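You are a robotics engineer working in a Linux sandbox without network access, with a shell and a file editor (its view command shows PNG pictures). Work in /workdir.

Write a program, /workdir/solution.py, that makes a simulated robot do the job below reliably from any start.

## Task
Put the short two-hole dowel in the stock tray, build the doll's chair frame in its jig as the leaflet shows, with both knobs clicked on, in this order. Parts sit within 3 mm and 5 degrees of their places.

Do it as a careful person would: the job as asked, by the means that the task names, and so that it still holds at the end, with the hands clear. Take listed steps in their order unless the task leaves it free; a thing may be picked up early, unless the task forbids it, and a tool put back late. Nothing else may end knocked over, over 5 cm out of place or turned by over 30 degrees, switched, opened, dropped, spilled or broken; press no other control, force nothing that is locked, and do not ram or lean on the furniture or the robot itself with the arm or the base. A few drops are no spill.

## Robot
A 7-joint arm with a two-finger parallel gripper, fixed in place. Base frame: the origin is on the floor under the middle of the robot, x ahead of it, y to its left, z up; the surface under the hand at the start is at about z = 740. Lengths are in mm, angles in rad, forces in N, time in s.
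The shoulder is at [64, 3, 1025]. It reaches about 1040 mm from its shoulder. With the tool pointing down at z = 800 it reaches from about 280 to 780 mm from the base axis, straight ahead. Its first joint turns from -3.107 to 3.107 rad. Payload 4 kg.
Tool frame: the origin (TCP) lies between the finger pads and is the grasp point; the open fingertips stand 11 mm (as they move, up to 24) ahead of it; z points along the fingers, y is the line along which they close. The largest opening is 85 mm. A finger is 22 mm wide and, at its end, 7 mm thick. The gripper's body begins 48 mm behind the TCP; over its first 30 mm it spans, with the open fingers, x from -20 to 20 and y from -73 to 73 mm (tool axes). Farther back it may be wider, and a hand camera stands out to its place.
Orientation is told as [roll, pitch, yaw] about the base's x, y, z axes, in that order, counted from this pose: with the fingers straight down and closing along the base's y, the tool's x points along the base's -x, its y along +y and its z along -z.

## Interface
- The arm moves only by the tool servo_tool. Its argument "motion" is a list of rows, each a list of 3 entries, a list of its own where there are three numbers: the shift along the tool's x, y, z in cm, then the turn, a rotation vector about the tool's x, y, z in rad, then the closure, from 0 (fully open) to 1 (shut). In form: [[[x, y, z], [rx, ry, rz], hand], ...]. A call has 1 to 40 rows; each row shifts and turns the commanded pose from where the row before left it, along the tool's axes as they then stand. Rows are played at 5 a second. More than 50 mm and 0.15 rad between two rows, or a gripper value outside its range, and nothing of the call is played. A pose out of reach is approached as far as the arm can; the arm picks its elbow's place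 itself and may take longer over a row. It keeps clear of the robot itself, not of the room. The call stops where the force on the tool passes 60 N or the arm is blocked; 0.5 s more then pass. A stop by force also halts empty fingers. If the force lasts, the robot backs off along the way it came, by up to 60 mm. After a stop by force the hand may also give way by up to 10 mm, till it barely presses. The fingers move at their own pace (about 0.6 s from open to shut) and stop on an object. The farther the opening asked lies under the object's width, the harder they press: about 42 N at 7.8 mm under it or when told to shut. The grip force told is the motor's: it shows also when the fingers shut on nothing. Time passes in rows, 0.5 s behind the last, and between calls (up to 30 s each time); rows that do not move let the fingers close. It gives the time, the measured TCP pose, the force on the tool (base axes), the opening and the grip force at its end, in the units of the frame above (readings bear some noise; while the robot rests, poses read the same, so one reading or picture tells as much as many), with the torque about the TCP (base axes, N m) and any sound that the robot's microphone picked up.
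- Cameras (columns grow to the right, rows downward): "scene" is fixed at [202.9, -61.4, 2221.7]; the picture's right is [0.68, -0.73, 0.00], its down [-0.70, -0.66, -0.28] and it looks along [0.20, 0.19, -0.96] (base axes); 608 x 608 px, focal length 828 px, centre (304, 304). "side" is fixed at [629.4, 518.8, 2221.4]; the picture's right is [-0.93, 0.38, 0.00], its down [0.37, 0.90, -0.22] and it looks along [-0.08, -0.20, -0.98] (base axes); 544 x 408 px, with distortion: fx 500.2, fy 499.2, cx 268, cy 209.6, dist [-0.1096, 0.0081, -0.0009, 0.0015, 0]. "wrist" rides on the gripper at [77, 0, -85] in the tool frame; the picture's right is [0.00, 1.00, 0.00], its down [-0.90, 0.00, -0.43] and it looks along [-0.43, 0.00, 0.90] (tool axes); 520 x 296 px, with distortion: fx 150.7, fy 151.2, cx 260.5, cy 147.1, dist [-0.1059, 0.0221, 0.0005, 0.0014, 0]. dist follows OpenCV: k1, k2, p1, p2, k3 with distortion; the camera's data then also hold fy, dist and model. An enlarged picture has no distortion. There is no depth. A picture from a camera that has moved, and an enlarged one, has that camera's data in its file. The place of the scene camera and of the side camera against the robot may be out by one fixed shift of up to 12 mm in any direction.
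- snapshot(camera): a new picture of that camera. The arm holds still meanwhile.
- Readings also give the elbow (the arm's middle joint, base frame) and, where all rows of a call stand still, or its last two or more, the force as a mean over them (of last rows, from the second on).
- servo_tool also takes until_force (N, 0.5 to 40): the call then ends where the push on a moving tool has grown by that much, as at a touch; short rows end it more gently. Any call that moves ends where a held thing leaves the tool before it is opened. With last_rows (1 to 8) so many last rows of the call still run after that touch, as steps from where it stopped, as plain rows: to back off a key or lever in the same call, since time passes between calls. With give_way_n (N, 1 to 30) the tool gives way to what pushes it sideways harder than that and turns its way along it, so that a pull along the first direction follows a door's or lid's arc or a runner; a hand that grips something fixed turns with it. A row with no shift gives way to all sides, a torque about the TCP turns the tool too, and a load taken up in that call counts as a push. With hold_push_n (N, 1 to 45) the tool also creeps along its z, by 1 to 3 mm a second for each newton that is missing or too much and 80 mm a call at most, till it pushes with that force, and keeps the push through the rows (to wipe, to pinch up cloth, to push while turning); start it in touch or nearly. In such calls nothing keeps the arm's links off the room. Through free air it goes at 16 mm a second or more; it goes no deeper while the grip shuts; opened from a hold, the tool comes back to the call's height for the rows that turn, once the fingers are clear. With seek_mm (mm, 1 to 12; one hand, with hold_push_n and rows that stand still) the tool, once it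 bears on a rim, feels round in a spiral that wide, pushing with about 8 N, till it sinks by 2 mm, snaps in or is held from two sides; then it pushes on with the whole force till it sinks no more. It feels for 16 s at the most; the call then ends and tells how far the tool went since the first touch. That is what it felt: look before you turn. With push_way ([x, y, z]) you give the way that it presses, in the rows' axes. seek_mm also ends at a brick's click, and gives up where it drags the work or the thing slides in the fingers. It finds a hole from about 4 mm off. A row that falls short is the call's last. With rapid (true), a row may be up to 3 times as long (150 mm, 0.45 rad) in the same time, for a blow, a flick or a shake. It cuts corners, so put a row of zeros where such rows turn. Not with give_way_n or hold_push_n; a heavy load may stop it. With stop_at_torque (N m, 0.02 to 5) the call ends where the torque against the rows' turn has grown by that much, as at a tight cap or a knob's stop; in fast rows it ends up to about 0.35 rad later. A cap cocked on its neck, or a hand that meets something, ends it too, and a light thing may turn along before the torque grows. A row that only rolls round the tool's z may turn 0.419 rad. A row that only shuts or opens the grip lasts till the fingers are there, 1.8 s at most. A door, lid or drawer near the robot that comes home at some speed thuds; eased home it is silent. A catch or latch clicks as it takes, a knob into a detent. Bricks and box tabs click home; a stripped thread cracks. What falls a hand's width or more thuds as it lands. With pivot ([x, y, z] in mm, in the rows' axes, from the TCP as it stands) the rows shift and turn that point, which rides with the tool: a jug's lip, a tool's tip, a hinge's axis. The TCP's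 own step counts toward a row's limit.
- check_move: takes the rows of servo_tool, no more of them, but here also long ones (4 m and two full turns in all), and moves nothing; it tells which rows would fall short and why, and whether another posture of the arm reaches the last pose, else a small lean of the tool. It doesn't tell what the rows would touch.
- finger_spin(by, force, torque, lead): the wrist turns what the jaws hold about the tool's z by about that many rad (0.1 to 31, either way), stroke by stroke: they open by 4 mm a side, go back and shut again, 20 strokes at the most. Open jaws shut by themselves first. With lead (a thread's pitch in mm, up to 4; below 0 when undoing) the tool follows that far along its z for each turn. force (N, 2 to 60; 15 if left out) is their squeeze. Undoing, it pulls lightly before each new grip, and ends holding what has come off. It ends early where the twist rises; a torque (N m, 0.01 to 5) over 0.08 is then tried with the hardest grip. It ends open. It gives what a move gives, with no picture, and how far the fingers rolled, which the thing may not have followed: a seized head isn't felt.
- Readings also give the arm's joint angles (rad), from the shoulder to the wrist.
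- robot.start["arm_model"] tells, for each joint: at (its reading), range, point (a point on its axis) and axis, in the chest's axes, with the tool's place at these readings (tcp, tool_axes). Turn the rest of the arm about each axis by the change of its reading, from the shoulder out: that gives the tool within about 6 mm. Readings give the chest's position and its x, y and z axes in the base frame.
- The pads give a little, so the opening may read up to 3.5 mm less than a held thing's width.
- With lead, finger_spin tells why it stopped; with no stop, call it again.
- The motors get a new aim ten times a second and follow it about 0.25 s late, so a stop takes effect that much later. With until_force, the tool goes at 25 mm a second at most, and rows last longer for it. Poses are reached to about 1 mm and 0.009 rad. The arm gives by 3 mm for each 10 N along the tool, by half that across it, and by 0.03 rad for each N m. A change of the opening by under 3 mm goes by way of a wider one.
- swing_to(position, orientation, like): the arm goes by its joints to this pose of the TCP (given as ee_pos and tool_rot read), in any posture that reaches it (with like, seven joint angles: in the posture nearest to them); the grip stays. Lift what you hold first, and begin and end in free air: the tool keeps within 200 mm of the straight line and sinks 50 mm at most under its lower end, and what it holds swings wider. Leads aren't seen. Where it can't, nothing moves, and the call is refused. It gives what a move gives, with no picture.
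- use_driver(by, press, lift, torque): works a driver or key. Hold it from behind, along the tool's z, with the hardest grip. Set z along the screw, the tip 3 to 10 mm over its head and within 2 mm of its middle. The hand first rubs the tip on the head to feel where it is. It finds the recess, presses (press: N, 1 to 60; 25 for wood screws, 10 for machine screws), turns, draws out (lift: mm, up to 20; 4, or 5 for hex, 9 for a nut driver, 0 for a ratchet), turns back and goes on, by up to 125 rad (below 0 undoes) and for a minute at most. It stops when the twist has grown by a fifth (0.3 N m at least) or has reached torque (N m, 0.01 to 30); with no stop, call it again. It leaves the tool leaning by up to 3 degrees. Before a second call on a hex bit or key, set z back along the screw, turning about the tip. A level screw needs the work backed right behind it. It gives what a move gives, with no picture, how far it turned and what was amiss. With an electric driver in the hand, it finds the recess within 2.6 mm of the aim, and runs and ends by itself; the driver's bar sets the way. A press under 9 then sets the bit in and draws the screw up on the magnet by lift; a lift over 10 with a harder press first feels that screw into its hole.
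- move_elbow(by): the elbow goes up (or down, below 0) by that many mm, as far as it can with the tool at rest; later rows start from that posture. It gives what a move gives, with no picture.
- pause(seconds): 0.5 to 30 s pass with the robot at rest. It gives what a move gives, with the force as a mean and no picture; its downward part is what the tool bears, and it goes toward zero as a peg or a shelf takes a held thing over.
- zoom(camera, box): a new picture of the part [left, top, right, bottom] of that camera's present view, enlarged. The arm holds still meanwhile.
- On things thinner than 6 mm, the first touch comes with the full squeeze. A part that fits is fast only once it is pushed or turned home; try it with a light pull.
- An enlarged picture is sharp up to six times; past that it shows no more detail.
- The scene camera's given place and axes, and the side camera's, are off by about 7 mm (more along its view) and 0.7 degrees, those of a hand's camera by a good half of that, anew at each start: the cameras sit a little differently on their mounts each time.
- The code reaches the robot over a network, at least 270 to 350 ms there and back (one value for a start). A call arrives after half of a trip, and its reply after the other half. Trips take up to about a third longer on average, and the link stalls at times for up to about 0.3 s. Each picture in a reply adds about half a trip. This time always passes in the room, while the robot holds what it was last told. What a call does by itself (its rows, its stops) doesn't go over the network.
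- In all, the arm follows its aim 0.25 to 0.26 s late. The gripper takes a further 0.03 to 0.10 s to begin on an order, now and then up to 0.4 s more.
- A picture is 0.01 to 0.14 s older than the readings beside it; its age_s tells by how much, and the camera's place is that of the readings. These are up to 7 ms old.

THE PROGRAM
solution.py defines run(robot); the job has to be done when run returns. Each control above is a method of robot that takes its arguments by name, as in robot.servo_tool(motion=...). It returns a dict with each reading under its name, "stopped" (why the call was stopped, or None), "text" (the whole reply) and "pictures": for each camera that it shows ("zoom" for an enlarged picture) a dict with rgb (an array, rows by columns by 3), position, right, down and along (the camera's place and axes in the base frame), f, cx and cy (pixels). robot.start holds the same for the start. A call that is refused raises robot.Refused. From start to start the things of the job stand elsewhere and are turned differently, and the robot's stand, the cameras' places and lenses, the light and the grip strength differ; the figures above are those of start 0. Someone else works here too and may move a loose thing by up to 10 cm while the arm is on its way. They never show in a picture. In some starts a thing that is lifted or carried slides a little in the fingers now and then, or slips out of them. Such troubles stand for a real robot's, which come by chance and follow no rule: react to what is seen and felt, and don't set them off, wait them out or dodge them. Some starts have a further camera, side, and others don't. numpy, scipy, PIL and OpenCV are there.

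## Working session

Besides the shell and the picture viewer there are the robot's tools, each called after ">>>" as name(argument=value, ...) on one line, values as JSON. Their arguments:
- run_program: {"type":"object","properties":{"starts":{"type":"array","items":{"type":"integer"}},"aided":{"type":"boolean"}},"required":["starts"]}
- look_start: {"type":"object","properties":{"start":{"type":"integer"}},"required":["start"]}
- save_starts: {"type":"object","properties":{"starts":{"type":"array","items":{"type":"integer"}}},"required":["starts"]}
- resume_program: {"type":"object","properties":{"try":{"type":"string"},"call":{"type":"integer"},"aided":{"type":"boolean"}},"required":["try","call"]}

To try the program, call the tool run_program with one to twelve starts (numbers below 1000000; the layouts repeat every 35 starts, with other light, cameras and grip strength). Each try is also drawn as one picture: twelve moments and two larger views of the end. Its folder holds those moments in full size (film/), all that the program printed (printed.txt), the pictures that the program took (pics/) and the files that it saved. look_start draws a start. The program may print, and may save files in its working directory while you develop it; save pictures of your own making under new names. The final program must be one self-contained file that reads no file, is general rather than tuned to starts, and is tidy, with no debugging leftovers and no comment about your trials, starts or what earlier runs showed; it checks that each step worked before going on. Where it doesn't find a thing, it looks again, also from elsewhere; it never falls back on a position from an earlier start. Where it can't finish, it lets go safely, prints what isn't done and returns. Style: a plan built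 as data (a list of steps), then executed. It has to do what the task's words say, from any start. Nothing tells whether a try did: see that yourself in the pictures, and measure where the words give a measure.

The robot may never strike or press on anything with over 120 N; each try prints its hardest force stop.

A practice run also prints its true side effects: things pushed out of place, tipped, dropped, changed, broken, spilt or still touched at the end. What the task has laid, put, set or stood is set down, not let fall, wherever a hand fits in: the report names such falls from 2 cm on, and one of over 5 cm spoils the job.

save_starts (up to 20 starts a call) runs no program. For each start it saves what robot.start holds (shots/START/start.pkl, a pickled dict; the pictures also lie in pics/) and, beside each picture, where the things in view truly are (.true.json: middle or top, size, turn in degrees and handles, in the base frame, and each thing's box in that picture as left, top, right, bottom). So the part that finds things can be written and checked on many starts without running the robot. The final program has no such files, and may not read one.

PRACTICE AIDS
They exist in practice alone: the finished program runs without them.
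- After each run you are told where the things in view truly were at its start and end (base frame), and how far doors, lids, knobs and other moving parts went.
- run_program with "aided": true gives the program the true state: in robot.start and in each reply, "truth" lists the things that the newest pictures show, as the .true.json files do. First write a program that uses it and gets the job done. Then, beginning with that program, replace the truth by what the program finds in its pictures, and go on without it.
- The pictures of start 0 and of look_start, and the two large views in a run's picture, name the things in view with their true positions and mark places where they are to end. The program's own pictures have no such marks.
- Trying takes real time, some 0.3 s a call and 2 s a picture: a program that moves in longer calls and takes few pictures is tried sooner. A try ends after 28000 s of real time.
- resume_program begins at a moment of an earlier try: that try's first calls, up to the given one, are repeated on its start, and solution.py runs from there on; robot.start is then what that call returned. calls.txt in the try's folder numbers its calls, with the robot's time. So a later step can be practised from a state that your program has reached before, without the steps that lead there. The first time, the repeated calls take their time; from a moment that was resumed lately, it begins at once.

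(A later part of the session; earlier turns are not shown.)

```bash
cd /workdir && cat src/30_arm.py src/40_shapes.py
```

```text
# ---------------------------------------------------------------- moving the arm

DOWNWARD = np.diag([-1.0, 1.0, -1.0])
SWIVELS = (0.0, 0.5, -0.5, 1.0, -1.0)
JOINT_SLACK = 0.16
JOINT_WEIGHTS = np.array([1.5, 1.5, 1.0, 1.0, 0.6, 0.8, 0.5])
LINK_RADIUS = 65.0
TRAVEL_MARGIN = 22.0
EFFORT = 0.25  # the cost of one rad of weighted joint travel


class Arm:
    """The robot's motions, and the postures that make them possible."""

    def __init__(self, robot):
        self.robot = robot
        self.kin = Kinematics(robot.start)
        self.closure = 0.0
        self.sounds = []
        self._note(robot.start)
        self._take_aim()

    def _note(self, reply):
        self.reply = reply
        self.pose = Pose(np.array(reply["ee_pos"]),
                         Rotation.from_euler("xyz", reply["tool_rot"]).as_matrix() @ DOWNWARD)
        self.q = np.array(reply["joint angles"])
        self.opening = reply["grip_width"]
        self.sounds.append(str(reply.get("heard", "")))
        return reply

    def _take_aim(self, afresh=True):
        """Estimates the commanded pose, which the tool reaches only roughly, as a mean of readings."""
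        self.readings = 1 if afresh else self.readings + 1
        self.aim = self.pose if afresh else self.aim.towards(self.pose, 1 / self.readings)

    @property
    def force(self):
        return np.array(self.reply.get("mean force", self.reply["ft_force"]))

    def heard_a_click(self):
        return any("snap" in sound or "click" in sound for sound in self.sounds)

    def _path(self, goals, step, arc=0.1):
        """Rows that lead in straight lines through the goals, by step mm and arc rad at most."""
        rows = []
        for start, goal in zip([self.aim, *goals], goals):
            swing = rotvec_of(start.R.T @ goal.R)
            count = int(np.ceil(max(1, length(goal.p - start.p) / step, length(swing) / arc)))
            shift = (goal.p - start.p) / count / 10
            rows += [[(shift @ start.R @ turn(swing * i / count)).tolist(), (swing / count).tolist(), self.closure]
                     for i in range(count)]
        return rows

    def _still(self, count):
        return [[[0, 0, 0], [0, 0, 0], self.closure]] * count

    def servo(self, rows, **options):
        """Plays the rows, and tells why they were stopped, if they were."""
        for first in range(0, len(rows), 40):
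            try:
                self._note(self.robot.servo_tool(motion=rows[first:first + 40], **options))
            except self.robot.Refused as why:
                raise Trouble("a move was refused: %s" % why)
            if self.reply["stopped"]:
                self._take_aim()
                return self.reply["stopped"]
            for shift, swing, _ in rows[first:first + 40]:
                self.aim = self.aim @ Pose(10 * np.array(shift), turn(swing))
        return None

    def rest(self, rows=3):
        return self.servo(self._still(rows))

    def grip(self, opening):
        self.closure = float(np.clip(1 - opening / MAX_OPENING, 0, 1))
        return self.servo(self._still(2))

    def move(self, *goals, step=30.0):
        """Straight lines through free air."""
        if self.servo(self._path(goals, step) + self._still(2)):
            raise Trouble("a move was stopped: %s" % self.reply["stopped"])
        if length(self.pose.p - goals[-1].p) > 6:
            self._take_aim()
            raise Trouble("a move fell short")
        self._take_aim(afresh=False)

    def rock(self, point, axis, angle):
        """Swings the tool to and fro about an axis through the point, less and less."""
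        swings = [self.aim.swung(point, share * angle * axis) for share in (1, -1, 0.5, -0.25, 0)]
        self.servo(self._path(swings, 30, 0.03))

    def feel(self, *goals, force, step):
        """Moves through the goals until the push has grown by force; tells whether it touched."""
        return bool(self.servo(self._path(goals, step), until_force=force))

    def postures(self, p, R):
        """For each path (a row of places p and axes R): its smoothest postures on either side of the wrist.

        Returns the path's index, the postures along it and a cost, for all that the arm can follow.
        """
        found = []
        for flip in (1, -1):
            q = np.array([self.kin.inverse(p.reshape(-1, 3), R.reshape(-1, 3, 3), swivel, flip)
                          for swivel in SWIVELS]).reshape(len(SWIVELS), *p.shape[:2], 7)
            slack = self.kin.slack(q).min(-1)
            jump = np.nan_to_num(np.abs(np.diff(q, axis=2)), nan=9).max((2, 3), initial=0)
            cost = 3 * np.maximum(0, 0.6 - slack) + 0.6 * np.abs(SWIVELS)[:, None]
            cost[(slack < JOINT_SLACK) | (jump > 0.9)] = np.inf
            found += [(index, q[best, index], cost[best, index])
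                      for index, best in enumerate(cost.argmin(0)) if np.isfinite(cost[best, index])]
        return found

    def effort(self, q, since=None):
        return length((q - (self.q if since is None else since)) * JOINT_WEIGHTS)

    def forearm_room(self, q, solids):
        """In each of the postures, the forearm's clearance from the solids and the hand's from the robot."""
        p, R, elbow = self.kin.forward(q)
        wrist = p + R @ self.kin.wrist_in_tool
        forearm = np.linspace(wrist, elbow, 5, axis=1)
        links = np.min([solid.distance(forearm).min(1) for solid in solids], axis=0) - LINK_RADIUS
        body = np.min(length(np.linspace(p, wrist, 4, axis=1)[..., :2] - self.kin.shoulder[:2]), axis=1) - 150
        return np.minimum(links, body)

    def room(self, q, skin, solids):
        """The clearance of hand, load and forearm in each of the postures."""
        p, R, _ = self.kin.forward(q)
        return np.minimum(clearance(p, R, skin, solids), self.forearm_room(q, solids))

    def edge_away(self, skin, solids):
        """Shifts the hand out of a tight spot, on a straight line that brings it close to nothing else."""
        steps = np.arange(-60, 61, 20)
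        shifts = np.array(list(product(steps, steps, (0, 30, 60))))
        p = self.aim.p + shifts[:, None] * np.linspace(0, 1, 5)[:, None]
        R = np.broadcast_to(self.aim.R, (*p.shape, 3))
        rooms = np.array([clearance(p.reshape(-1, 3), R.reshape(-1, 3, 3), skin, [solid]).reshape(p.shape[:2])
                          for solid in solids])
        safe = (rooms.min(2) >= np.minimum(rooms[..., 0] - 0.5, 8)).all(0)
        gain = np.minimum(rooms[..., -1], TRAVEL_MARGIN + 5).min(0) - length(shifts) / 10
        options = [index for index, _, _ in self.postures(p, R) if safe[index]]
        if options:
            self.move(self.aim.shifted(shifts[max(options, key=gain.__getitem__)]), step=12)

    def _sweep(self, a, b):
        ends = self.kin.forward(np.array([a, b]))[0]
        count = int(max(length(ends[1] - ends[0]) / 25, np.abs(b - a).max() / 0.08)) + 3
        return np.linspace(a, b, count)

    def _above(self, q):
        """This posture raised at the shoulder or straight up by various amounts, each with a cost."""
        heights = np.array([70, 150, 230])
        p, R, _ = self.kin.forward(np.tile(q, (len(heights), 1)))
        lifted = self.kin.inverse(p + heights[:, None] * UP, R, q[2], np.sign(q[5]))
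        return ([(q - angle * np.sign(q[1]) * np.eye(7)[1], 0.3 + angle) for angle in (0.12, 0.25, 0.4, 0.6)]
                + [(other, 0.3 + height / 450) for other, height in zip(lifted, heights)
                   if self.kin.slack(other) > JOINT_SLACK / 2 and np.abs(other - q).max() < 0.9])

    def route(self, goal, skin, solids):
        """Postures that lead to the goal posture, by way of raised ones as far as the room needs."""
        def room(a, b):
            return self.room(self._sweep(a, b), skin, solids).min()

        def exits(q, margin):
            least = min(margin, room(q, q) - 2)
            return [(q, 0, least)] * bool(least >= 8) + [
                (other, cost, margin) for other, cost in self._above(q) if room(q, other) >= least]

        for margin in (TRAVEL_MARGIN, 10):
            pairs = product(exits(self.q, margin), exits(goal, margin))
            for (a, up, least_a), (b, down, least_b) in sorted(pairs, key=lambda pair: pair[0][1] + pair[1][1]):
                if room(a, b) >= min(least_a, least_b):
                    return [q for q, used in ((a, up), (b, down), (goal, True)) if used]
        return None

    def swing(self, route, goal):
        """Follows a route to the goal pose in hops short enough to stay near it; False if one is refused."""
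        pending = list(route)
        while pending:
            p, R, _ = self.kin.forward(self._sweep(self.q, pending[0]))
            off_line = length(p - np.linspace(p[0], p[-1], len(p))).max()
            if off_line > 150 or p[:, 2].min() < min(p[0, 2], p[-1, 2]) - 35:
                pending.insert(0, (self.q + pending[0]) / 2)
                continue
            q = pending.pop(0)
            hop = Pose(p[-1], R[-1]) if pending else goal
            try:
                self._note(self.robot.swing_to(
                    position=hop.p.tolist(), like=q.tolist(),
                    orientation=Rotation.from_matrix(hop.R @ DOWNWARD).as_euler("xyz").tolist()))
            except self.robot.Refused:
                return False
            self._take_aim()
            if self.reply["stopped"]:
                raise Trouble("a swing was stopped: %s" % self.reply["stopped"])
        return True


# ---------------------------------------------------------------- what the things look like

TABLE_Z = 740.0
TABLE_DEPTH = (660.0, 740.0)
SOCKET_X = 88.0
OUTER_HOLE_X = 119.0
JIG_HALF, JIG_HEIGHT = (124.8, 35.0), 26.0
SOCKET_FLOOR = 6.0
RAIL_RADIUS, RAIL_HALF = 12.5, 140.0
ROD_RADIUS, ROD_HALF, ROD_FOOT = 6.0, 101.0, 26.0
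BORE_RADIUS = 6.6
KNOB_RADIUS, KNOB_BORE = 11.0, 12.0
RACK_TOP = 12.0
TRAY_HALF, TRAY_HEIGHT, TRAY_FLOOR, TRAY_WALL = (165.0, 40.0), 30.0, 5.0, 7.0
CIRCLE = np.linspace(0, 2 * np.pi, 48, endpoint=False)


@dataclass(eq=False)
class Shape:
    """A thing in its own axes. Round things have their axis along z."""
    name: str
    colour: str
    hulls: list  # convex pieces, each as its corner points
    marks: list = field(default_factory=list)  # (closed curve, the way it faces, +1 if bright inside)
    radius: float = 0.0
    half: float = 0.0


def ring(radius, z, x=0.0, y=0.0):
    return np.column_stack([x + radius * np.cos(CIRCLE), y + radius * np.sin(CIRCLE), np.full(len(CIRCLE), z)])


def turned(radius, low, high, bevel=0.0):
    return np.vstack([ring(radius - bevel, low), ring(radius, low + bevel),
                      ring(radius, high - bevel), ring(radius - bevel, high)])


def corners(low, high):
    return np.array(list(product(*zip(low, high))), float)


def rounded(low, high, radius):
    ball = np.array([way for way in product((-1, 0, 1), repeat=3) if any(way)])
    return (corners(np.add(low, radius), np.subtract(high, radius))[:, None] + radius * unit(ball)).reshape(-1, 3)


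def bore_mouths(half, radius=BORE_RADIUS):
    return [(ring(radius, side * half), side * UP, -1) for side in (1, -1)]


def cross_holes(places):
    """The mouths of holes drilled along x through a rail."""
    y, z = BORE_RADIUS * np.cos(CIRCLE), BORE_RADIUS * np.sin(CIRCLE)
    return [(np.column_stack([side * np.sqrt(RAIL_RADIUS ** 2 - y * y), y, z + end * place]),
             np.array([side, 0, 0]), -1) for place in places for end in (1, -1) for side in (1, -1)]


def bead(name, colour):
    barrel = np.vstack([ring(13 - 3.9 * z * z, 11 * z) for z in np.linspace(-1, 1, 11)])
    return Shape(name, colour, [barrel], bore_mouths(11), 13, 11)


BAR = Shape("rail or dowel", "pale", [turned(RAIL_RADIUS, -RAIL_HALF, RAIL_HALF, 1)], [], RAIL_RADIUS, RAIL_HALF)
RAIL = replace(BAR, name="rail", marks=cross_holes([SOCKET_X, OUTER_HOLE_X]))
DOWEL = replace(BAR, name="dowel", marks=cross_holes([SOCKET_X]))
ROD = Shape("rod", "pale", [turned(KNOB_RADIUS, -ROD_HALF, ROD_FOOT - ROD_HALF, 1.5),
                            turned(ROD_RADIUS, ROD_FOOT - ROD_HALF, ROD_HALF, 1.5)], [], ROD_RADIUS, ROD_HALF)
ROD_TIP = Shape("rod's tip", "pale", [turned(ROD_RADIUS, 2 * ROD_HALF - 35, 2 * ROD_HALF, 1.5)])
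ORANGE_BEAD, GREEN_BEAD = bead("orange bead", "orange"), bead("green bead", "green")
SLEEVE = Shape("sleeve", "pale", [turned(12, -34, 34, 0.5)], bore_mouths(34, 6.8), 12, 34)
KNOB = Shape("knob", "pale", [turned(KNOB_RADIUS, -12, 12, 1.6)], bore_mouths(12)[1:], KNOB_RADIUS, 12)
JIG = Shape("jig", "brown", [corners((-JIG_HALF[0], -JIG_HALF[1], 0), (*JIG_HALF, JIG_HEIGHT))],
            [(ring(11.25, JIG_HEIGHT, x), UP, -1) for x in (-SOCKET_X, SOCKET_X)]
            + [(ring(4.2, JIG_HEIGHT, x, y), UP, 1) for x in (-50, 50) for y in (-22, 22)])
TRAY = Shape("tray", "teal", [rounded((-TRAY_HALF[0], -TRAY_HALF[1], 0), (*TRAY_HALF, TRAY_HEIGHT), 4)])
RACK = Shape("rack", "ochre", [corners((x - 7, -124, 0), (x + 7, 124, 17)) for x in (-55, 55)]
             + [corners((-48, -6, 0), (48, 6, 6))])
LEAFLET = Shape("leaflet", "pale", [np.array([(x, y, z) for x in (-210, 210)
                                              for y, z in ((0, 0), (153, 265), (193, 0))], float)])


@dataclass(eq=False)
class Thing:
    shape: Shape
    pose: Pose
    fixed: bool = False  # built in, or put away

    def solids(self):
        if self.shape.radius:
            return [Drum(self.pose, length(hull[:, :2]).max(), hull[:, 2].min(), hull[:, 2].max())
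                    for hull in self.shape.hulls]
        if self.shape is TRAY:
            x, y = TRAY_HALF
            return [Block.box(self.pose, low, high) for low, high in (
                ((-x, -y, 0), (x, y, TRAY_FLOOR)),
                ((-x, -y, 0), (x, TRAY_WALL - y, TRAY_HEIGHT)), ((-x, y - TRAY_WALL, 0), (x, y, TRAY_HEIGHT)),
                ((-x, -y, 0), (TRAY_WALL - x, y, TRAY_HEIGHT)), ((x - TRAY_WALL, -y, 0), (x, y, TRAY_HEIGHT)))]
        blocks = [Block.box(self.pose, hull.min(0), hull.max(0)) for hull in self.shape.hulls]
        if self.shape is LEAFLET:
            return [blocks[0].cut(self.pose.p, self.pose.R @ unit([0, -265, 153]))]
        return blocks

    def distance(self, points):
        return np.min([solid.distance(points) for solid in self.solids()], axis=0)

    def skin(self):
        """Balls (x, y, z, radius) that fill a round thing."""
        return np.array([(*self.pose.place((0, 0, z)), drum.radius + 1) for drum in self.solids()
                         for z in np.arange(drum.low + drum.radius, drum.high, drum.radius).clip(
                             max=drum.high - 0.8 * drum.radius)])
```

```bash
cd /workdir && cat src/20_room.py | head -0; cat src/50_vision.py
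```

```text
# ---------------------------------------------------------------- pictures

NEAREST = 15.0  # what is nearer to the camera is left out


def ramp(value, zero, one):
    return np.clip((value - zero) / (one - zero), 0, 1)


class View:
    """An undistorted picture, the camera's pose (right, down, along) and what the hand hides."""

    def __init__(self, picture, tool, opening, mount):
        self.rgb, self.tool, self.opening = picture["rgb"], tool, opening
        self.f, self.centre = picture["f"], np.array([picture["cx"], picture["cy"]]) - 0.5
        self.light = cv2.GaussianBlur(self.rgb.astype(np.float32) + 8, (0, 0), 0.6)
        self.colours = {}
        self.mount_camera(mount)

    def mount_camera(self, mount):
        self.camera = self.tool @ mount
        hulls = [corners(*box) for box in finger_boxes(self.opening) + [((-20, -73, -100), (20, 73, -55))]]
        hulls += [np.vstack([hulls[knuckle], corners((-14, 20 * side, -60), (14, 73 * side, -52))])
                  for knuckle, side in ((2, 1), (5, -1))]
        self.hidden = self.cover([self.tool.place(hull) for hull in hulls], 1.0)

    def project(self, points):
        local = self.camera.local(points)
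        return self.f * local[..., :2] / np.maximum(local[..., 2:], 1) + self.centre

    def depth(self, points):
        return self.camera.local(points)[..., 2]

    def ahead(self, hull):
        """Points that span the part of a convex solid which is in front of the camera."""
        depth = self.depth(hull) - NEAREST
        front, back = depth > 0, depth <= 0
        share = depth[front, None] / (depth[front, None] - depth[back])
        cuts = hull[front, None] + share[..., None] * (hull[back] - hull[front, None])
        return np.vstack([hull[front], cuts.reshape(-1, 3)])

    def cover(self, hulls, margin):
        """The pixels that these convex solids cover, widened by the margin in mm."""
        mask = np.zeros(self.rgb.shape[:2], np.uint8)
        for hull in filter(len, map(self.ahead, hulls)):
            outline = cv2.convexHull(self.project(hull).clip(-3e4, 3e4).round().astype(np.int32))
            cv2.fillConvexPoly(mask, outline, 1)
            cv2.polylines(mask, [outline], True, 1, int(min(1 + 2 * margin * self.f / self.depth(hull).max(), 60)))
        return mask

    def read(self, image, pixels, outside=0.0):
        grid = np.asarray(pixels, np.float32).clip(-9, 9999).reshape(-1, pixels.shape[-2], 2)
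        values = cv2.remap(image, grid, None, cv2.INTER_LINEAR, borderValue=(outside,) * 4)
        return values.reshape(pixels.shape[:-1] + image.shape[2:])

    def sees(self, pixels, hidden):
        return self.read(np.float32(hidden), pixels, outside=1.0) < 0.01

    def learn_colours(self, table_points, hidden):
        """Sorts the pixels by how their colour differs from the table's."""
        pixels = self.project(table_points)
        logs = np.log(self.light - 4)
        samples = self.read(logs, pixels)[self.sees(pixels, hidden)]
        if len(samples) < 30:
            raise Trouble("the table is not in the picture")
        brightness = samples.mean(1)
        relative = logs - np.median(samples[brightness < np.percentile(brightness, 25) + 0.3], axis=0)
        red, green, blue = np.moveaxis(relative, -1, 0)
        warm, yellow, light = red - green, green - blue, relative.max(-1)
        self.colours = {
            "dark": ramp(light, 0.5, 0.3) * ramp(np.hypot(warm, yellow), 0.24, 0.16),
            "pale": ramp(light, 0.3, 0.6) * ramp(warm, 0.27, 0.19) * ramp(warm, -0.2, -0.1) * ramp(yellow, 0.42, 0.3),
            "brown": ramp(warm, 0.14, 0.2) * ramp(warm, 0.55, 0.45) * ramp(yellow - warm, 0.12, 0.04),
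            "ochre": ramp(yellow, 0.18, 0.26) * ramp(warm, 0.05, 0.12) * ramp(yellow - warm, 0, 0.06),
            "orange": ramp(warm, 0.3, 0.45) * ramp(yellow, 0.15, 0.3),
            "green": ramp(warm, 0, -0.12) * ramp(yellow, 0.1, 0.22),
            "teal": ramp(warm, -0.2, -0.35) * ramp(yellow, 0.2, 0.1)}


# ---------------------------------------------------------------- measuring: fitting outlines to edges

def along_polygon(points, pixels, size, most):
    """Evenly spread points of a closed polygon in a picture of this size, with its outward normals."""
    sides = np.roll(pixels, -1, 0) - pixels
    sizes = np.maximum(length(sides), 1e-6)
    run = np.append(0, np.cumsum(sizes))
    count = int(max(run[-1] / 3, 16))
    wanted = (np.arange(count) + 0.5) / count * run[-1]
    index = np.searchsorted(run, wanted) - 1
    share = ((wanted - run[index]) / sizes[index])[:, None]
    shown = np.flatnonzero((np.abs((pixels[index] + share * sides[index]) / size - 0.5) < 0.5).all(1))
    shown = shown[np.linspace(0, len(shown) - 1, min(len(shown), most)).astype(int)]
    index, share = index[shown], share[shown]
    area = np.sum(pixels[:, 0] * sides[:, 1] - pixels[:, 1] * sides[:, 0])
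    normals = np.sign(area) * sides[index, ::-1] * [1, -1] / sizes[index, None]
    return points[index], np.roll(points, -1, 0)[index], share, normals


def outline(view, shape, pose):
    """Points of the shape's visible edges in its own axes, their normals and their polarity."""
    def picture_of(curve):
        return view.project(pose.place(curve)).astype(np.float32)

    def sampled(curve, polarity, most):
        a, b, share, normals = along_polygon(curve, picture_of(curve), view.rgb.shape[1::-1], most)
        weight = share * view.depth(pose.place(a))[:, None]
        points = a + (b - a) * weight / (weight + (1 - share) * view.depth(pose.place(b))[:, None])
        return np.column_stack([points, normals, np.full(len(points), polarity)])

    def inside(samples, curves, margin):
        return np.array([any(cv2.pointPolygonTest(polygon, tuple(pixel), True) >= margin for polygon in curves)
                         for pixel in picture_of(samples[:, :3])], bool)

    hulls = [pose.local(view.ahead(pose.place(hull))) for hull in shape.hulls]
    rims = [hull[cv2.convexHull(picture_of(hull), returnPoints=False)[:, 0]] for hull in hulls if len(hull) > 3]
    found = [np.zeros((0, 6))]
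    for rim in rims:
        samples = sampled(rim, 0, 240)
        found.append(samples[~inside(samples, [picture_of(other) for other in rims if other is not rim], -1)])
    eye = pose.local(view.camera.p)
    marks = [(curve, unit(eye - curve.mean(0)) @ facing, polarity) for curve, facing, polarity in shape.marks
             if view.depth(pose.place(curve)).min() > NEAREST]
    near = [picture_of(curve) for curve, facing, _ in marks if facing > 0.45]
    for curve, facing, polarity in marks:
        if facing > 0.45:
            found.append(sampled(curve, polarity, 60))
        elif facing < -0.85 and near:  # a bore's far mouth shows through the near one
            samples = sampled(curve, 0, 60)
            found.append(samples[inside(samples, near, 4)])
    found = np.vstack(found)
    return found[:, :3], found[:, 3:5], found[:, 5]


def edges(view, shape, pose, reach, hidden):
    """The outline's points and normals, and the nearest edges: place, distinctness, +1 if bright inside."""
    points, normals, polarity = outline(view, shape, pose)
    if not len(points):
        return points, normals, normals, polarity, polarity
    pixels = view.project(pose.place(points))
    span = max(2.0, reach * view.f / np.median(view.depth(pose.place(points))))
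    offsets = np.arange(-np.ceil(2 * span) - 2, np.ceil(2 * span) + 3) / 2
    scans = pixels[:, None] + offsets[:, None] * normals[:, None]
    free = view.sees(scans, hidden)
    if shape in (TRAY, RACK):
        tones = view.read(3 * view.colours[shape.colour], scans)[..., None]
    else:
        tones = view.read(view.light, scans, outside=128.0)
        tones /= 2 * np.sqrt(tones.mean((1, 2), keepdims=True))
        tones += 1.5 * (tones - tones.mean(2, keepdims=True))  # differences of hue count for more
    change = tones[:, 2:] - tones[:, :-2]
    strength = length(change) * (free[:, 2:] & free[:, :-2])
    darkens = change.sum(-1) < 0
    strength *= np.where(polarity[:, None] == 0, np.where(darkens, 1, 0.6), darkens == (polarity[:, None] > 0))
    before, here, after = strength[:, :-2], strength[:, 1:-1], strength[:, 2:]
    score = here * (here >= before) * (here > after) * np.exp(-0.5 * (offsets[2:-2] / span) ** 2)
    pick = np.arange(len(points)), score.argmax(1)
    bend = np.minimum(before[pick] + after[pick] - 2 * here[pick], -1e-6)
    shift = offsets[2:-2][pick[1]] + 0.25 * ((before[pick] - after[pick]) / bend).clip(-1, 1)
    middle = len(offsets) // 2
    seen = free[:, middle - 3:middle + 4].all(1)
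    return (points[seen], normals[seen], (pixels + shift[:, None] * normals)[seen],
            ramp(score[pick], 0.3, 1.2)[seen], np.where(darkens[:, 1:-1][pick], 1.0, -1.0)[seen])


@dataclass
class Fit:
    pose: Pose
    support: float  # the share of the visible outline that lies on edges
    count: int


def fit(views, shape, pose, spread, reach=6.0, axes=np.eye(3), hidden=None):
    """Moves the shape until its outline lies on the pictures' edges.

    spread: how far it may be expected to shift along and turn about the columns of axes.
    What is bright may also look swollen in each view, by a fraction of a pixel.
    """
    hidden = hidden or [view.hidden for view in views]
    swells = [np.hypot(0.5, 0.2 * view.f / length(pose.p - view.camera.p)) for view in views]
    spread = np.append(np.maximum(spread, 1e-5), swells)
    moved = np.zeros(len(spread))
    for window in np.geomspace(reach, min(reach, 0.7), 6):
        found = [edges(view, shape, pose, window, mask) for view, mask in zip(views, hidden)]
        if sum(len(points) for points, *_ in found) < 10:
            return Fit(pose, 0.0, 0)
        for _ in range(3):
            rows, misses, weights, agree = [], [], [], []
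            for number, (view, (points, normals, targets, distinct, bright)) in enumerate(zip(views, found)):
                world = pose.place(points)
                local = view.camera.local(world)
                scale = view.f / local[:, 2]
                push = np.column_stack([normals, -np.sum(normals * local[:, :2], 1) / local[:, 2]])
                push = scale[:, None] * push @ view.camera.R.T
                swell = bright[:, None] * np.eye(len(views))[number]
                miss = np.sum(normals * (targets - view.project(world)), 1) - swell @ moved[6:]
                tolerance = np.maximum(0.35 * window * scale, 0.8)
                rows.append(np.hstack([push @ axes, np.cross(world - pose.p, push) @ axes, swell]))
                misses.append(miss)
                weights.append(distinct / (1 + (miss / tolerance) ** 2) ** 2 / (2 * tolerance) ** 2)
                agree.append((distinct > 0.3) & (np.abs(miss) < np.maximum(0.7 * scale, 1.3)))
            rows, misses, weights = np.vstack(rows), np.concatenate(misses), np.concatenate(weights)
            step = np.linalg.solve(rows.T * weights @ rows + np.diag(spread ** -2),
                                   rows.T * weights @ misses - moved / spread ** 2)
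            moved += step
            pose = Pose(pose.p + axes @ step[:3], turn(axes @ step[3:6]) @ pose.R)
    agree = np.concatenate(agree)
    return Fit(pose, agree.mean(), len(agree))


# ---------------------------------------------------------------- finding: searching maps of the table

@dataclass
class Table:
    pose: Pose  # its middle, with x to the right and y away from the robot
    half: np.ndarray

    def grid(self, height, cell):
        x, y = np.meshgrid(*(np.arange(-h, h, cell) for h in self.half))
        return self.pose.place(np.stack([x, y, np.full(x.shape, height)], -1))

    def around(self, point, half):
        return Table(Pose(np.append(point[:2], self.pose.p[2]), self.pose.R), np.array([half, half], float))

    def carries(self, points, margin):
        return (np.abs(self.pose.local(points)[..., :2]) < self.half - margin).all(-1)

    def walls(self):
        """Whatever stands at the table's sides and back, taken as walls."""
        return [half_space(self.pose.place(side * (*self.half, 0)), -self.pose.R @ side)
                for side in np.array([(1, 0, 0), (-1, 0, 0), (0, 1, 0)])]


def colour_map(views, hidden, colour, grid, unseen):
    """How much of the colour the views show at each grid point."""
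    total, count = np.zeros(grid.shape[:2]), np.zeros(grid.shape[:2])
    for view, mask in zip(views, hidden):
        pixels = view.project(grid)
        weight = view.sees(pixels, mask) * unit(view.camera.p - grid)[..., 2] ** 2
        total += weight * view.read(view.colours[colour], pixels)
        count += weight
    return np.float32((total + 1e-6 * unseen) / (count + 1e-6))


def rims(view, grid):
    """Where the table's dark surface ends, going right, back, left and forward from the grid's middle."""
    pixels, band = view.project(grid), 3
    picture = view.read(np.dstack([np.log(view.light), view.colours["dark"]]), pixels)
    seen = view.sees(pixels, view.hidden)
    for quarter in range(4):
        part, known = (np.rot90(image, quarter)[:, len(grid) // 2:] for image in (picture, seen))
        inner, outer = part[:, :-band], part[:, band:]
        step = ramp(length(outer[..., :3] - inner[..., :3]), 0.2, 0.5) * known[:, :-band] * known[:, band:]
        dark_beyond = ndimage.uniform_filter1d(part[..., 3] * known, 16, axis=1, origin=-8)[:, band:]
        yield step * inner[..., 3] * (1 - 0.8 * dark_beyond)


def find_table(views, near, base):
    """The table's top, by the long straight rims round a point on it."""
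    cell = 5.0

    def rectangle(azimuth):
        area = Table(Pose(near, frame_on(UP, level(azimuth))), np.array([900.001, 900.001]))
        grid = area.grid(0, cell)
        profiles = np.max([list(rims(view, grid)) for view in views], axis=0).sum(1)
        profiles[:, :12] = 0
        runs = (np.arange(profiles.shape[1]) + 1.5) * cell
        depths = runs[:, None] + runs
        pairs = (np.sqrt(profiles[1][:, None] + 3) * np.sqrt(profiles[3] + 3)
                 * (depths > TABLE_DEPTH[0]) * (depths < TABLE_DEPTH[1]))
        back, front = runs[list(np.unravel_index(pairs.argmax(), pairs.shape))]
        right, left = runs[profiles[::2].argmax(1)]
        middle = area.pose.place(((right - left) / 2, (back - front) / 2, 0))
        size = np.array([right + left, back + front])
        return profiles[::2].max(1).sum() + 2 * pairs.max(), Table(Pose(middle, area.pose.R), size / 2)

    azimuth = azimuth_of(near - base) - np.pi / 2
    for offsets in (np.arange(-45, 46, 3), np.arange(-2, 2.1, 0.5)):
        azimuth = max(azimuth + offsets * DEG, key=lambda a: rectangle(a)[0])
    return rectangle(azimuth)[1]


def find_leaflet(views, table):
    """The leaflet, by its foot: a straight rim of its width, dark in front and pale behind."""
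    cell = 4.0
    grid, hidden = table.grid(0, cell), [view.hidden for view in views]
    pale = colour_map(views, hidden, "pale", grid, 0.0)
    window = Table(Pose(np.zeros(3), table.pose.R), np.array([260.001, 260.001])).grid(0, cell)
    options = []
    for azimuth in azimuth_of(table.pose.R[:, 0]) + np.arange(-30, 31, 2) * DEG:
        x, y, _ = np.moveaxis(standing(azimuth).local(window), -1, 0)
        board = (np.abs(x) < 210) & (y > 0) & (y < 30)
        border = (np.abs(x) < 240) & (y > -16) & (y < 12) & ~board
        score = cv2.filter2D(pale, -1, np.float32(board / board.sum() - border / border.sum()))
        options.append((score.max(), standing(azimuth).shifted(grid.reshape(-1, 3)[score.argmax()])))
    score, pose = max(options, key=lambda option: option[0])
    return pose if score > 0.4 else None


def find_holes(views, hidden, pose):
    """Tells a rail from the dowel by its holes; returns the shape and its pose with x along them."""
    rolls = np.arange(0, 360, 4) * DEG
    places = np.array([SOCKET_X, -SOCKET_X, OUTER_HOLE_X, -OUTER_HOLE_X])
    spots = np.array([(0, 0), (0.33, 0), (-0.33, 0), (0, 4), (0, -4), (0, 13), (0, -13)])
    angle, z = np.broadcast_arrays(rolls[:, None, None] + spots[:, 0], places[:, None] + spots[:, 1])
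    normals = np.stack([np.cos(angle), np.sin(angle), 0 * z], -1)
    points = pose.place(RAIL_RADIUS * normals + z[..., None] * UP)
    total, count = np.zeros(z.shape[:2]), np.zeros(z.shape[:2])
    for view, mask in zip(views, hidden):
        pixels = view.project(points)
        facing = np.sum(unit(view.camera.p - points) * (normals @ pose.R.T), -1)[..., 0]
        weight = view.sees(pixels, mask).all(-1) * ramp(facing, 0.35, 0.7) * view.f / length(view.camera.p - pose.p)
        tones = view.read(view.light[..., 0], pixels) + 1
        total += weight * (1 - tones[..., :5].mean(-1) / tones[..., 5:].min(-1)).clip(0)
        count += weight
    total, count = (sums.reshape(2, -1, 2, 2).sum((0, 3)) for sums in (total, count))
    inner, outer = (total / (count + 0.1)).T
    best = ndimage.uniform_filter1d(inner + outer, 3, mode="wrap").argmax()
    if inner[best] < 0.2:
        return BAR, pose
    return RAIL if outer[best] > 0.4 * inner[best] else DOWEL, Pose(pose.p, pose.R @ turn(rolls[best] * UP))


def lying(azimuth, height):
    """A round thing's pose above a table point, lying along the azimuth with its x axis up."""
    return Pose(height * UP, frame_on(level(azimuth), UP))


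def standing(azimuth=0.0, height=0.0):
    return Pose(height * UP, frame_on(UP, level(azimuth)))


def search(views, hidden, table, shape, stances, heights, count):
    """The best places for the shape in any of the stances, judged by level cuts through it."""
    extent = length(np.vstack(shape.hulls)).max()
    cell = 2.0 if extent < 50 else 3.0 if shape.radius else 4.0
    maps = [colour_map(views, hidden, shape.colour, table.grid(height, cell), 0.3) - 0.3 for height in heights]
    size = int((extent + 12) / cell)
    window = Table(Pose(np.zeros(3), table.pose.R), np.array([size * cell] * 2) + 1e-3)
    best, which = np.full(maps[0].shape, -1.0), np.zeros(maps[0].shape, int)
    for number, stance in enumerate(stances):
        cuts = []
        for height, amount in zip(heights, maps):
            inside = ndimage.binary_fill_holes(Thing(shape, stance).distance(window.grid(height, cell)) <= 0)
            gap = ndimage.distance_transform_edt(~inside) * cell
            border = (gap > 3) & (gap < 9)
            kernel = np.float32(inside / inside.sum() - 0.8 * border / border.sum())
            cuts.append(cv2.filter2D(amount, -1, kernel, borderType=cv2.BORDER_CONSTANT))
        score = (np.min(cuts, axis=0) + np.mean(cuts, axis=0)) / 2
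        which[score > best] = number
        best = np.maximum(best, score)
    peaks = np.argwhere((best == ndimage.maximum_filter(best, 15)) & (best > 0.15))
    peaks = peaks[np.argsort(-best[tuple(peaks.T)])][:count]
    places = table.grid(0, cell)
    return [(best[y, x], stances[which[y, x]].shifted(places[y, x])) for y, x in peaks]


def resting_ways(shape):
    """Groups of stances in which the shape may be found, each with the heights to cut it at."""
    half_turn = np.arange(0, 180, 3) * DEG
    if shape in (JIG, TRAY, RACK):
        return [([standing(azimuth) for azimuth in half_turn], [shape.hulls[0][:, 2].max() - 5])]
    if shape.half > 100:
        azimuths = np.arange(0, 360, 3) * DEG if shape is ROD else half_turn
        return [([lying(azimuth, height) for azimuth in azimuths], [height])
                for height in (max(shape.radius, 9), RACK_TOP + shape.radius)]
    ways = [([standing(0, shape.half)], shape.half * np.array([0.5, 1.5]))]
    if shape is SLEEVE:
        ways.append(([lying(azimuth, shape.radius) for azimuth in half_turn[::4]], [shape.radius]))
    return ways


def refit(views, hidden, shape, pose, reach, rise=None):
    """Fits a resting thing that may be off by about reach, and by about rise in height."""
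    rise = reach / 2 if rise is None else rise
    if shape.radius and abs(pose.axis[2]) < 0.9:
        yaw = 0.1 if shape.half > 100 else 0.3
        spread = (rise, reach, reach, yaw, rise / shape.half, 0.2)
        return fit(views, shape, pose, np.array(spread), reach, frame_on(pose.axis, UP), hidden)
    spread = (reach, reach, rise, 0, 0, 0) if shape.radius else (reach, reach, 0, 0, 0, 0.05)
    return fit(views, shape, pose, np.array(spread), reach, np.eye(3), hidden)


def fit_held(views, shape, pose):
    """Fits a thing between the pads. It is taken to have slid or swung only if that fits clearly better."""
    axes = frame_on(pose.axis, -np.cross(views[0].tool.R[:, 1], pose.axis))
    steady = fit(views, shape, pose, np.array([0.4, 0.3, 0.6, 0.003, 0.006, 0.08]), 1.5, axes)
    if steady.support > 0.93:
        return steady
    starts = [Pose(pose.p + slide * pose.axis + sag * axes[:, 0], turn(swing * axes[:, 1]) @ pose.R)
              for slide, sag, swing in [(0, 0, 0), (0, 5, 0), (0, -5, 0), (0, 0, 0.12), (0, 0, -0.12)]
              + [(slide, 0, 0) for slide in (5, -5, 11, -11, 18, -18)]]
    loose = np.array([2.5, 0.3, 4, 0.003, 0.06, 0.15])
    moved = max((fit(views, shape, start, loose, 4, axes) for start in starts),
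                key=lambda found: found.count * (found.support - 0.4))
    return moved if moved.support > steady.support + 0.06 else steady


def colour_share(views, hidden, shape, pose):
    """How much of the shape's visible silhouette has its colour, and that silhouette's area in mm2."""
    amount = seen = 0.0
    for view, mask in zip(views, hidden):
        inside = view.cover([pose.place(hull) for hull in shape.hulls], 0) > mask
        scale = (view.depth(pose.p) / view.f) ** 2
        amount += view.colours[shape.colour][inside].sum() * scale
        seen += inside.sum() * scale
    return amount / max(seen, 1), seen


def rides_along(before, after, points, hidden):
    """Whether what lay at these points has kept its place in the picture rather than on the table."""
    here, there = before.project(points), after.project(points)
    seen = before.sees(here, hidden) & after.sees(there, hidden)
    riding, resting = (np.abs(after.read(after.light, pixels) - before.read(before.light, here))[seen].sum()
                       for pixels in (here, there))
    return riding < resting


def alternatives(shape, pose):
    """The poses that a rough one may stand for: long parts slid along, short ones tumbled."""
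    if shape.half > 100:
        return [pose.shifted(slide * pose.axis) for slide in (0, -12, 12)]
    if not 0 < shape.half < 20:
        return [pose]
    azimuths = np.arange(0, 360 if shape is KNOB else 180, 30) * DEG
    foot = pose.p - shape.half * UP
    return ([pose] + [lying(azimuth, shape.radius).shifted(foot) for azimuth in azimuths]
            + [pose @ END_FOR_END] * (shape is KNOB))


def at_rest(views, hidden, table, shape, pose):
    """The pose made exact in height and lean, if it is nearly that of a thing on the table or the rack."""
    if not shape.radius:
        return pose
    upright = abs(pose.axis[2]) > 0.9
    rests = [shape.half] if upright else [RACK_TOP + shape.radius] + [shape.radius] * (shape is not ROD)
    for height in table.pose.p[2] + np.array(rests):
        if abs(pose.p[2] - height) + (0 if upright else abs(pose.axis[2]) * shape.half) < 3.5:
            axis = UP * pose.axis if upright else pose.axis * (1 - UP)
            exact = Pose(np.append(pose.p[:2], height), frame_on(axis, pose.R[:, 0]))
            return refit(views, hidden, shape, exact, 3, rise=0).pose
    return pose


def locate(views, hidden, table, area, shape):
    """The pose of the best match for the shape in an area of the table, or None."""
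    x, y = table.half
    top = table.pose.place(corners((14 - x, -y, 0), (x - 14, y - 14, 0)))  # clear of the walls
    elsewhere = [mask | (1 - view.cover([top], 0)) for view, mask in zip(views, hidden)]
    area = Table(area.pose, area.half + 20)
    best, least = None, 1.2
    for stances, heights in resting_ways(shape):
        for score, rough in search(views, elsewhere, area, shape, stances, heights, 4 if shape.radius else 1):
            if score + 1 <= least and shape is not RACK:
                break
            if shape is JIG:
                return rough if score > 0.3 else None
            if shape is RACK:
                return refit(views, hidden, shape, rough, 6).pose
            matches = [refit(views, hidden, shape, refit(views, hidden, shape, pose, 9).pose, 4)
                       for pose in alternatives(shape, rough)]
            match = max(matches, key=lambda option: option.count * (option.support - 0.6))
            if (score + match.support > least and match.count > 14 and match.support > 0.6
                    and colour_share(views, hidden, shape, match.pose)[0] > 0.4):
                best, least = match.pose, score + match.support
    return best and at_rest(views, hidden, table, shape, best)
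```

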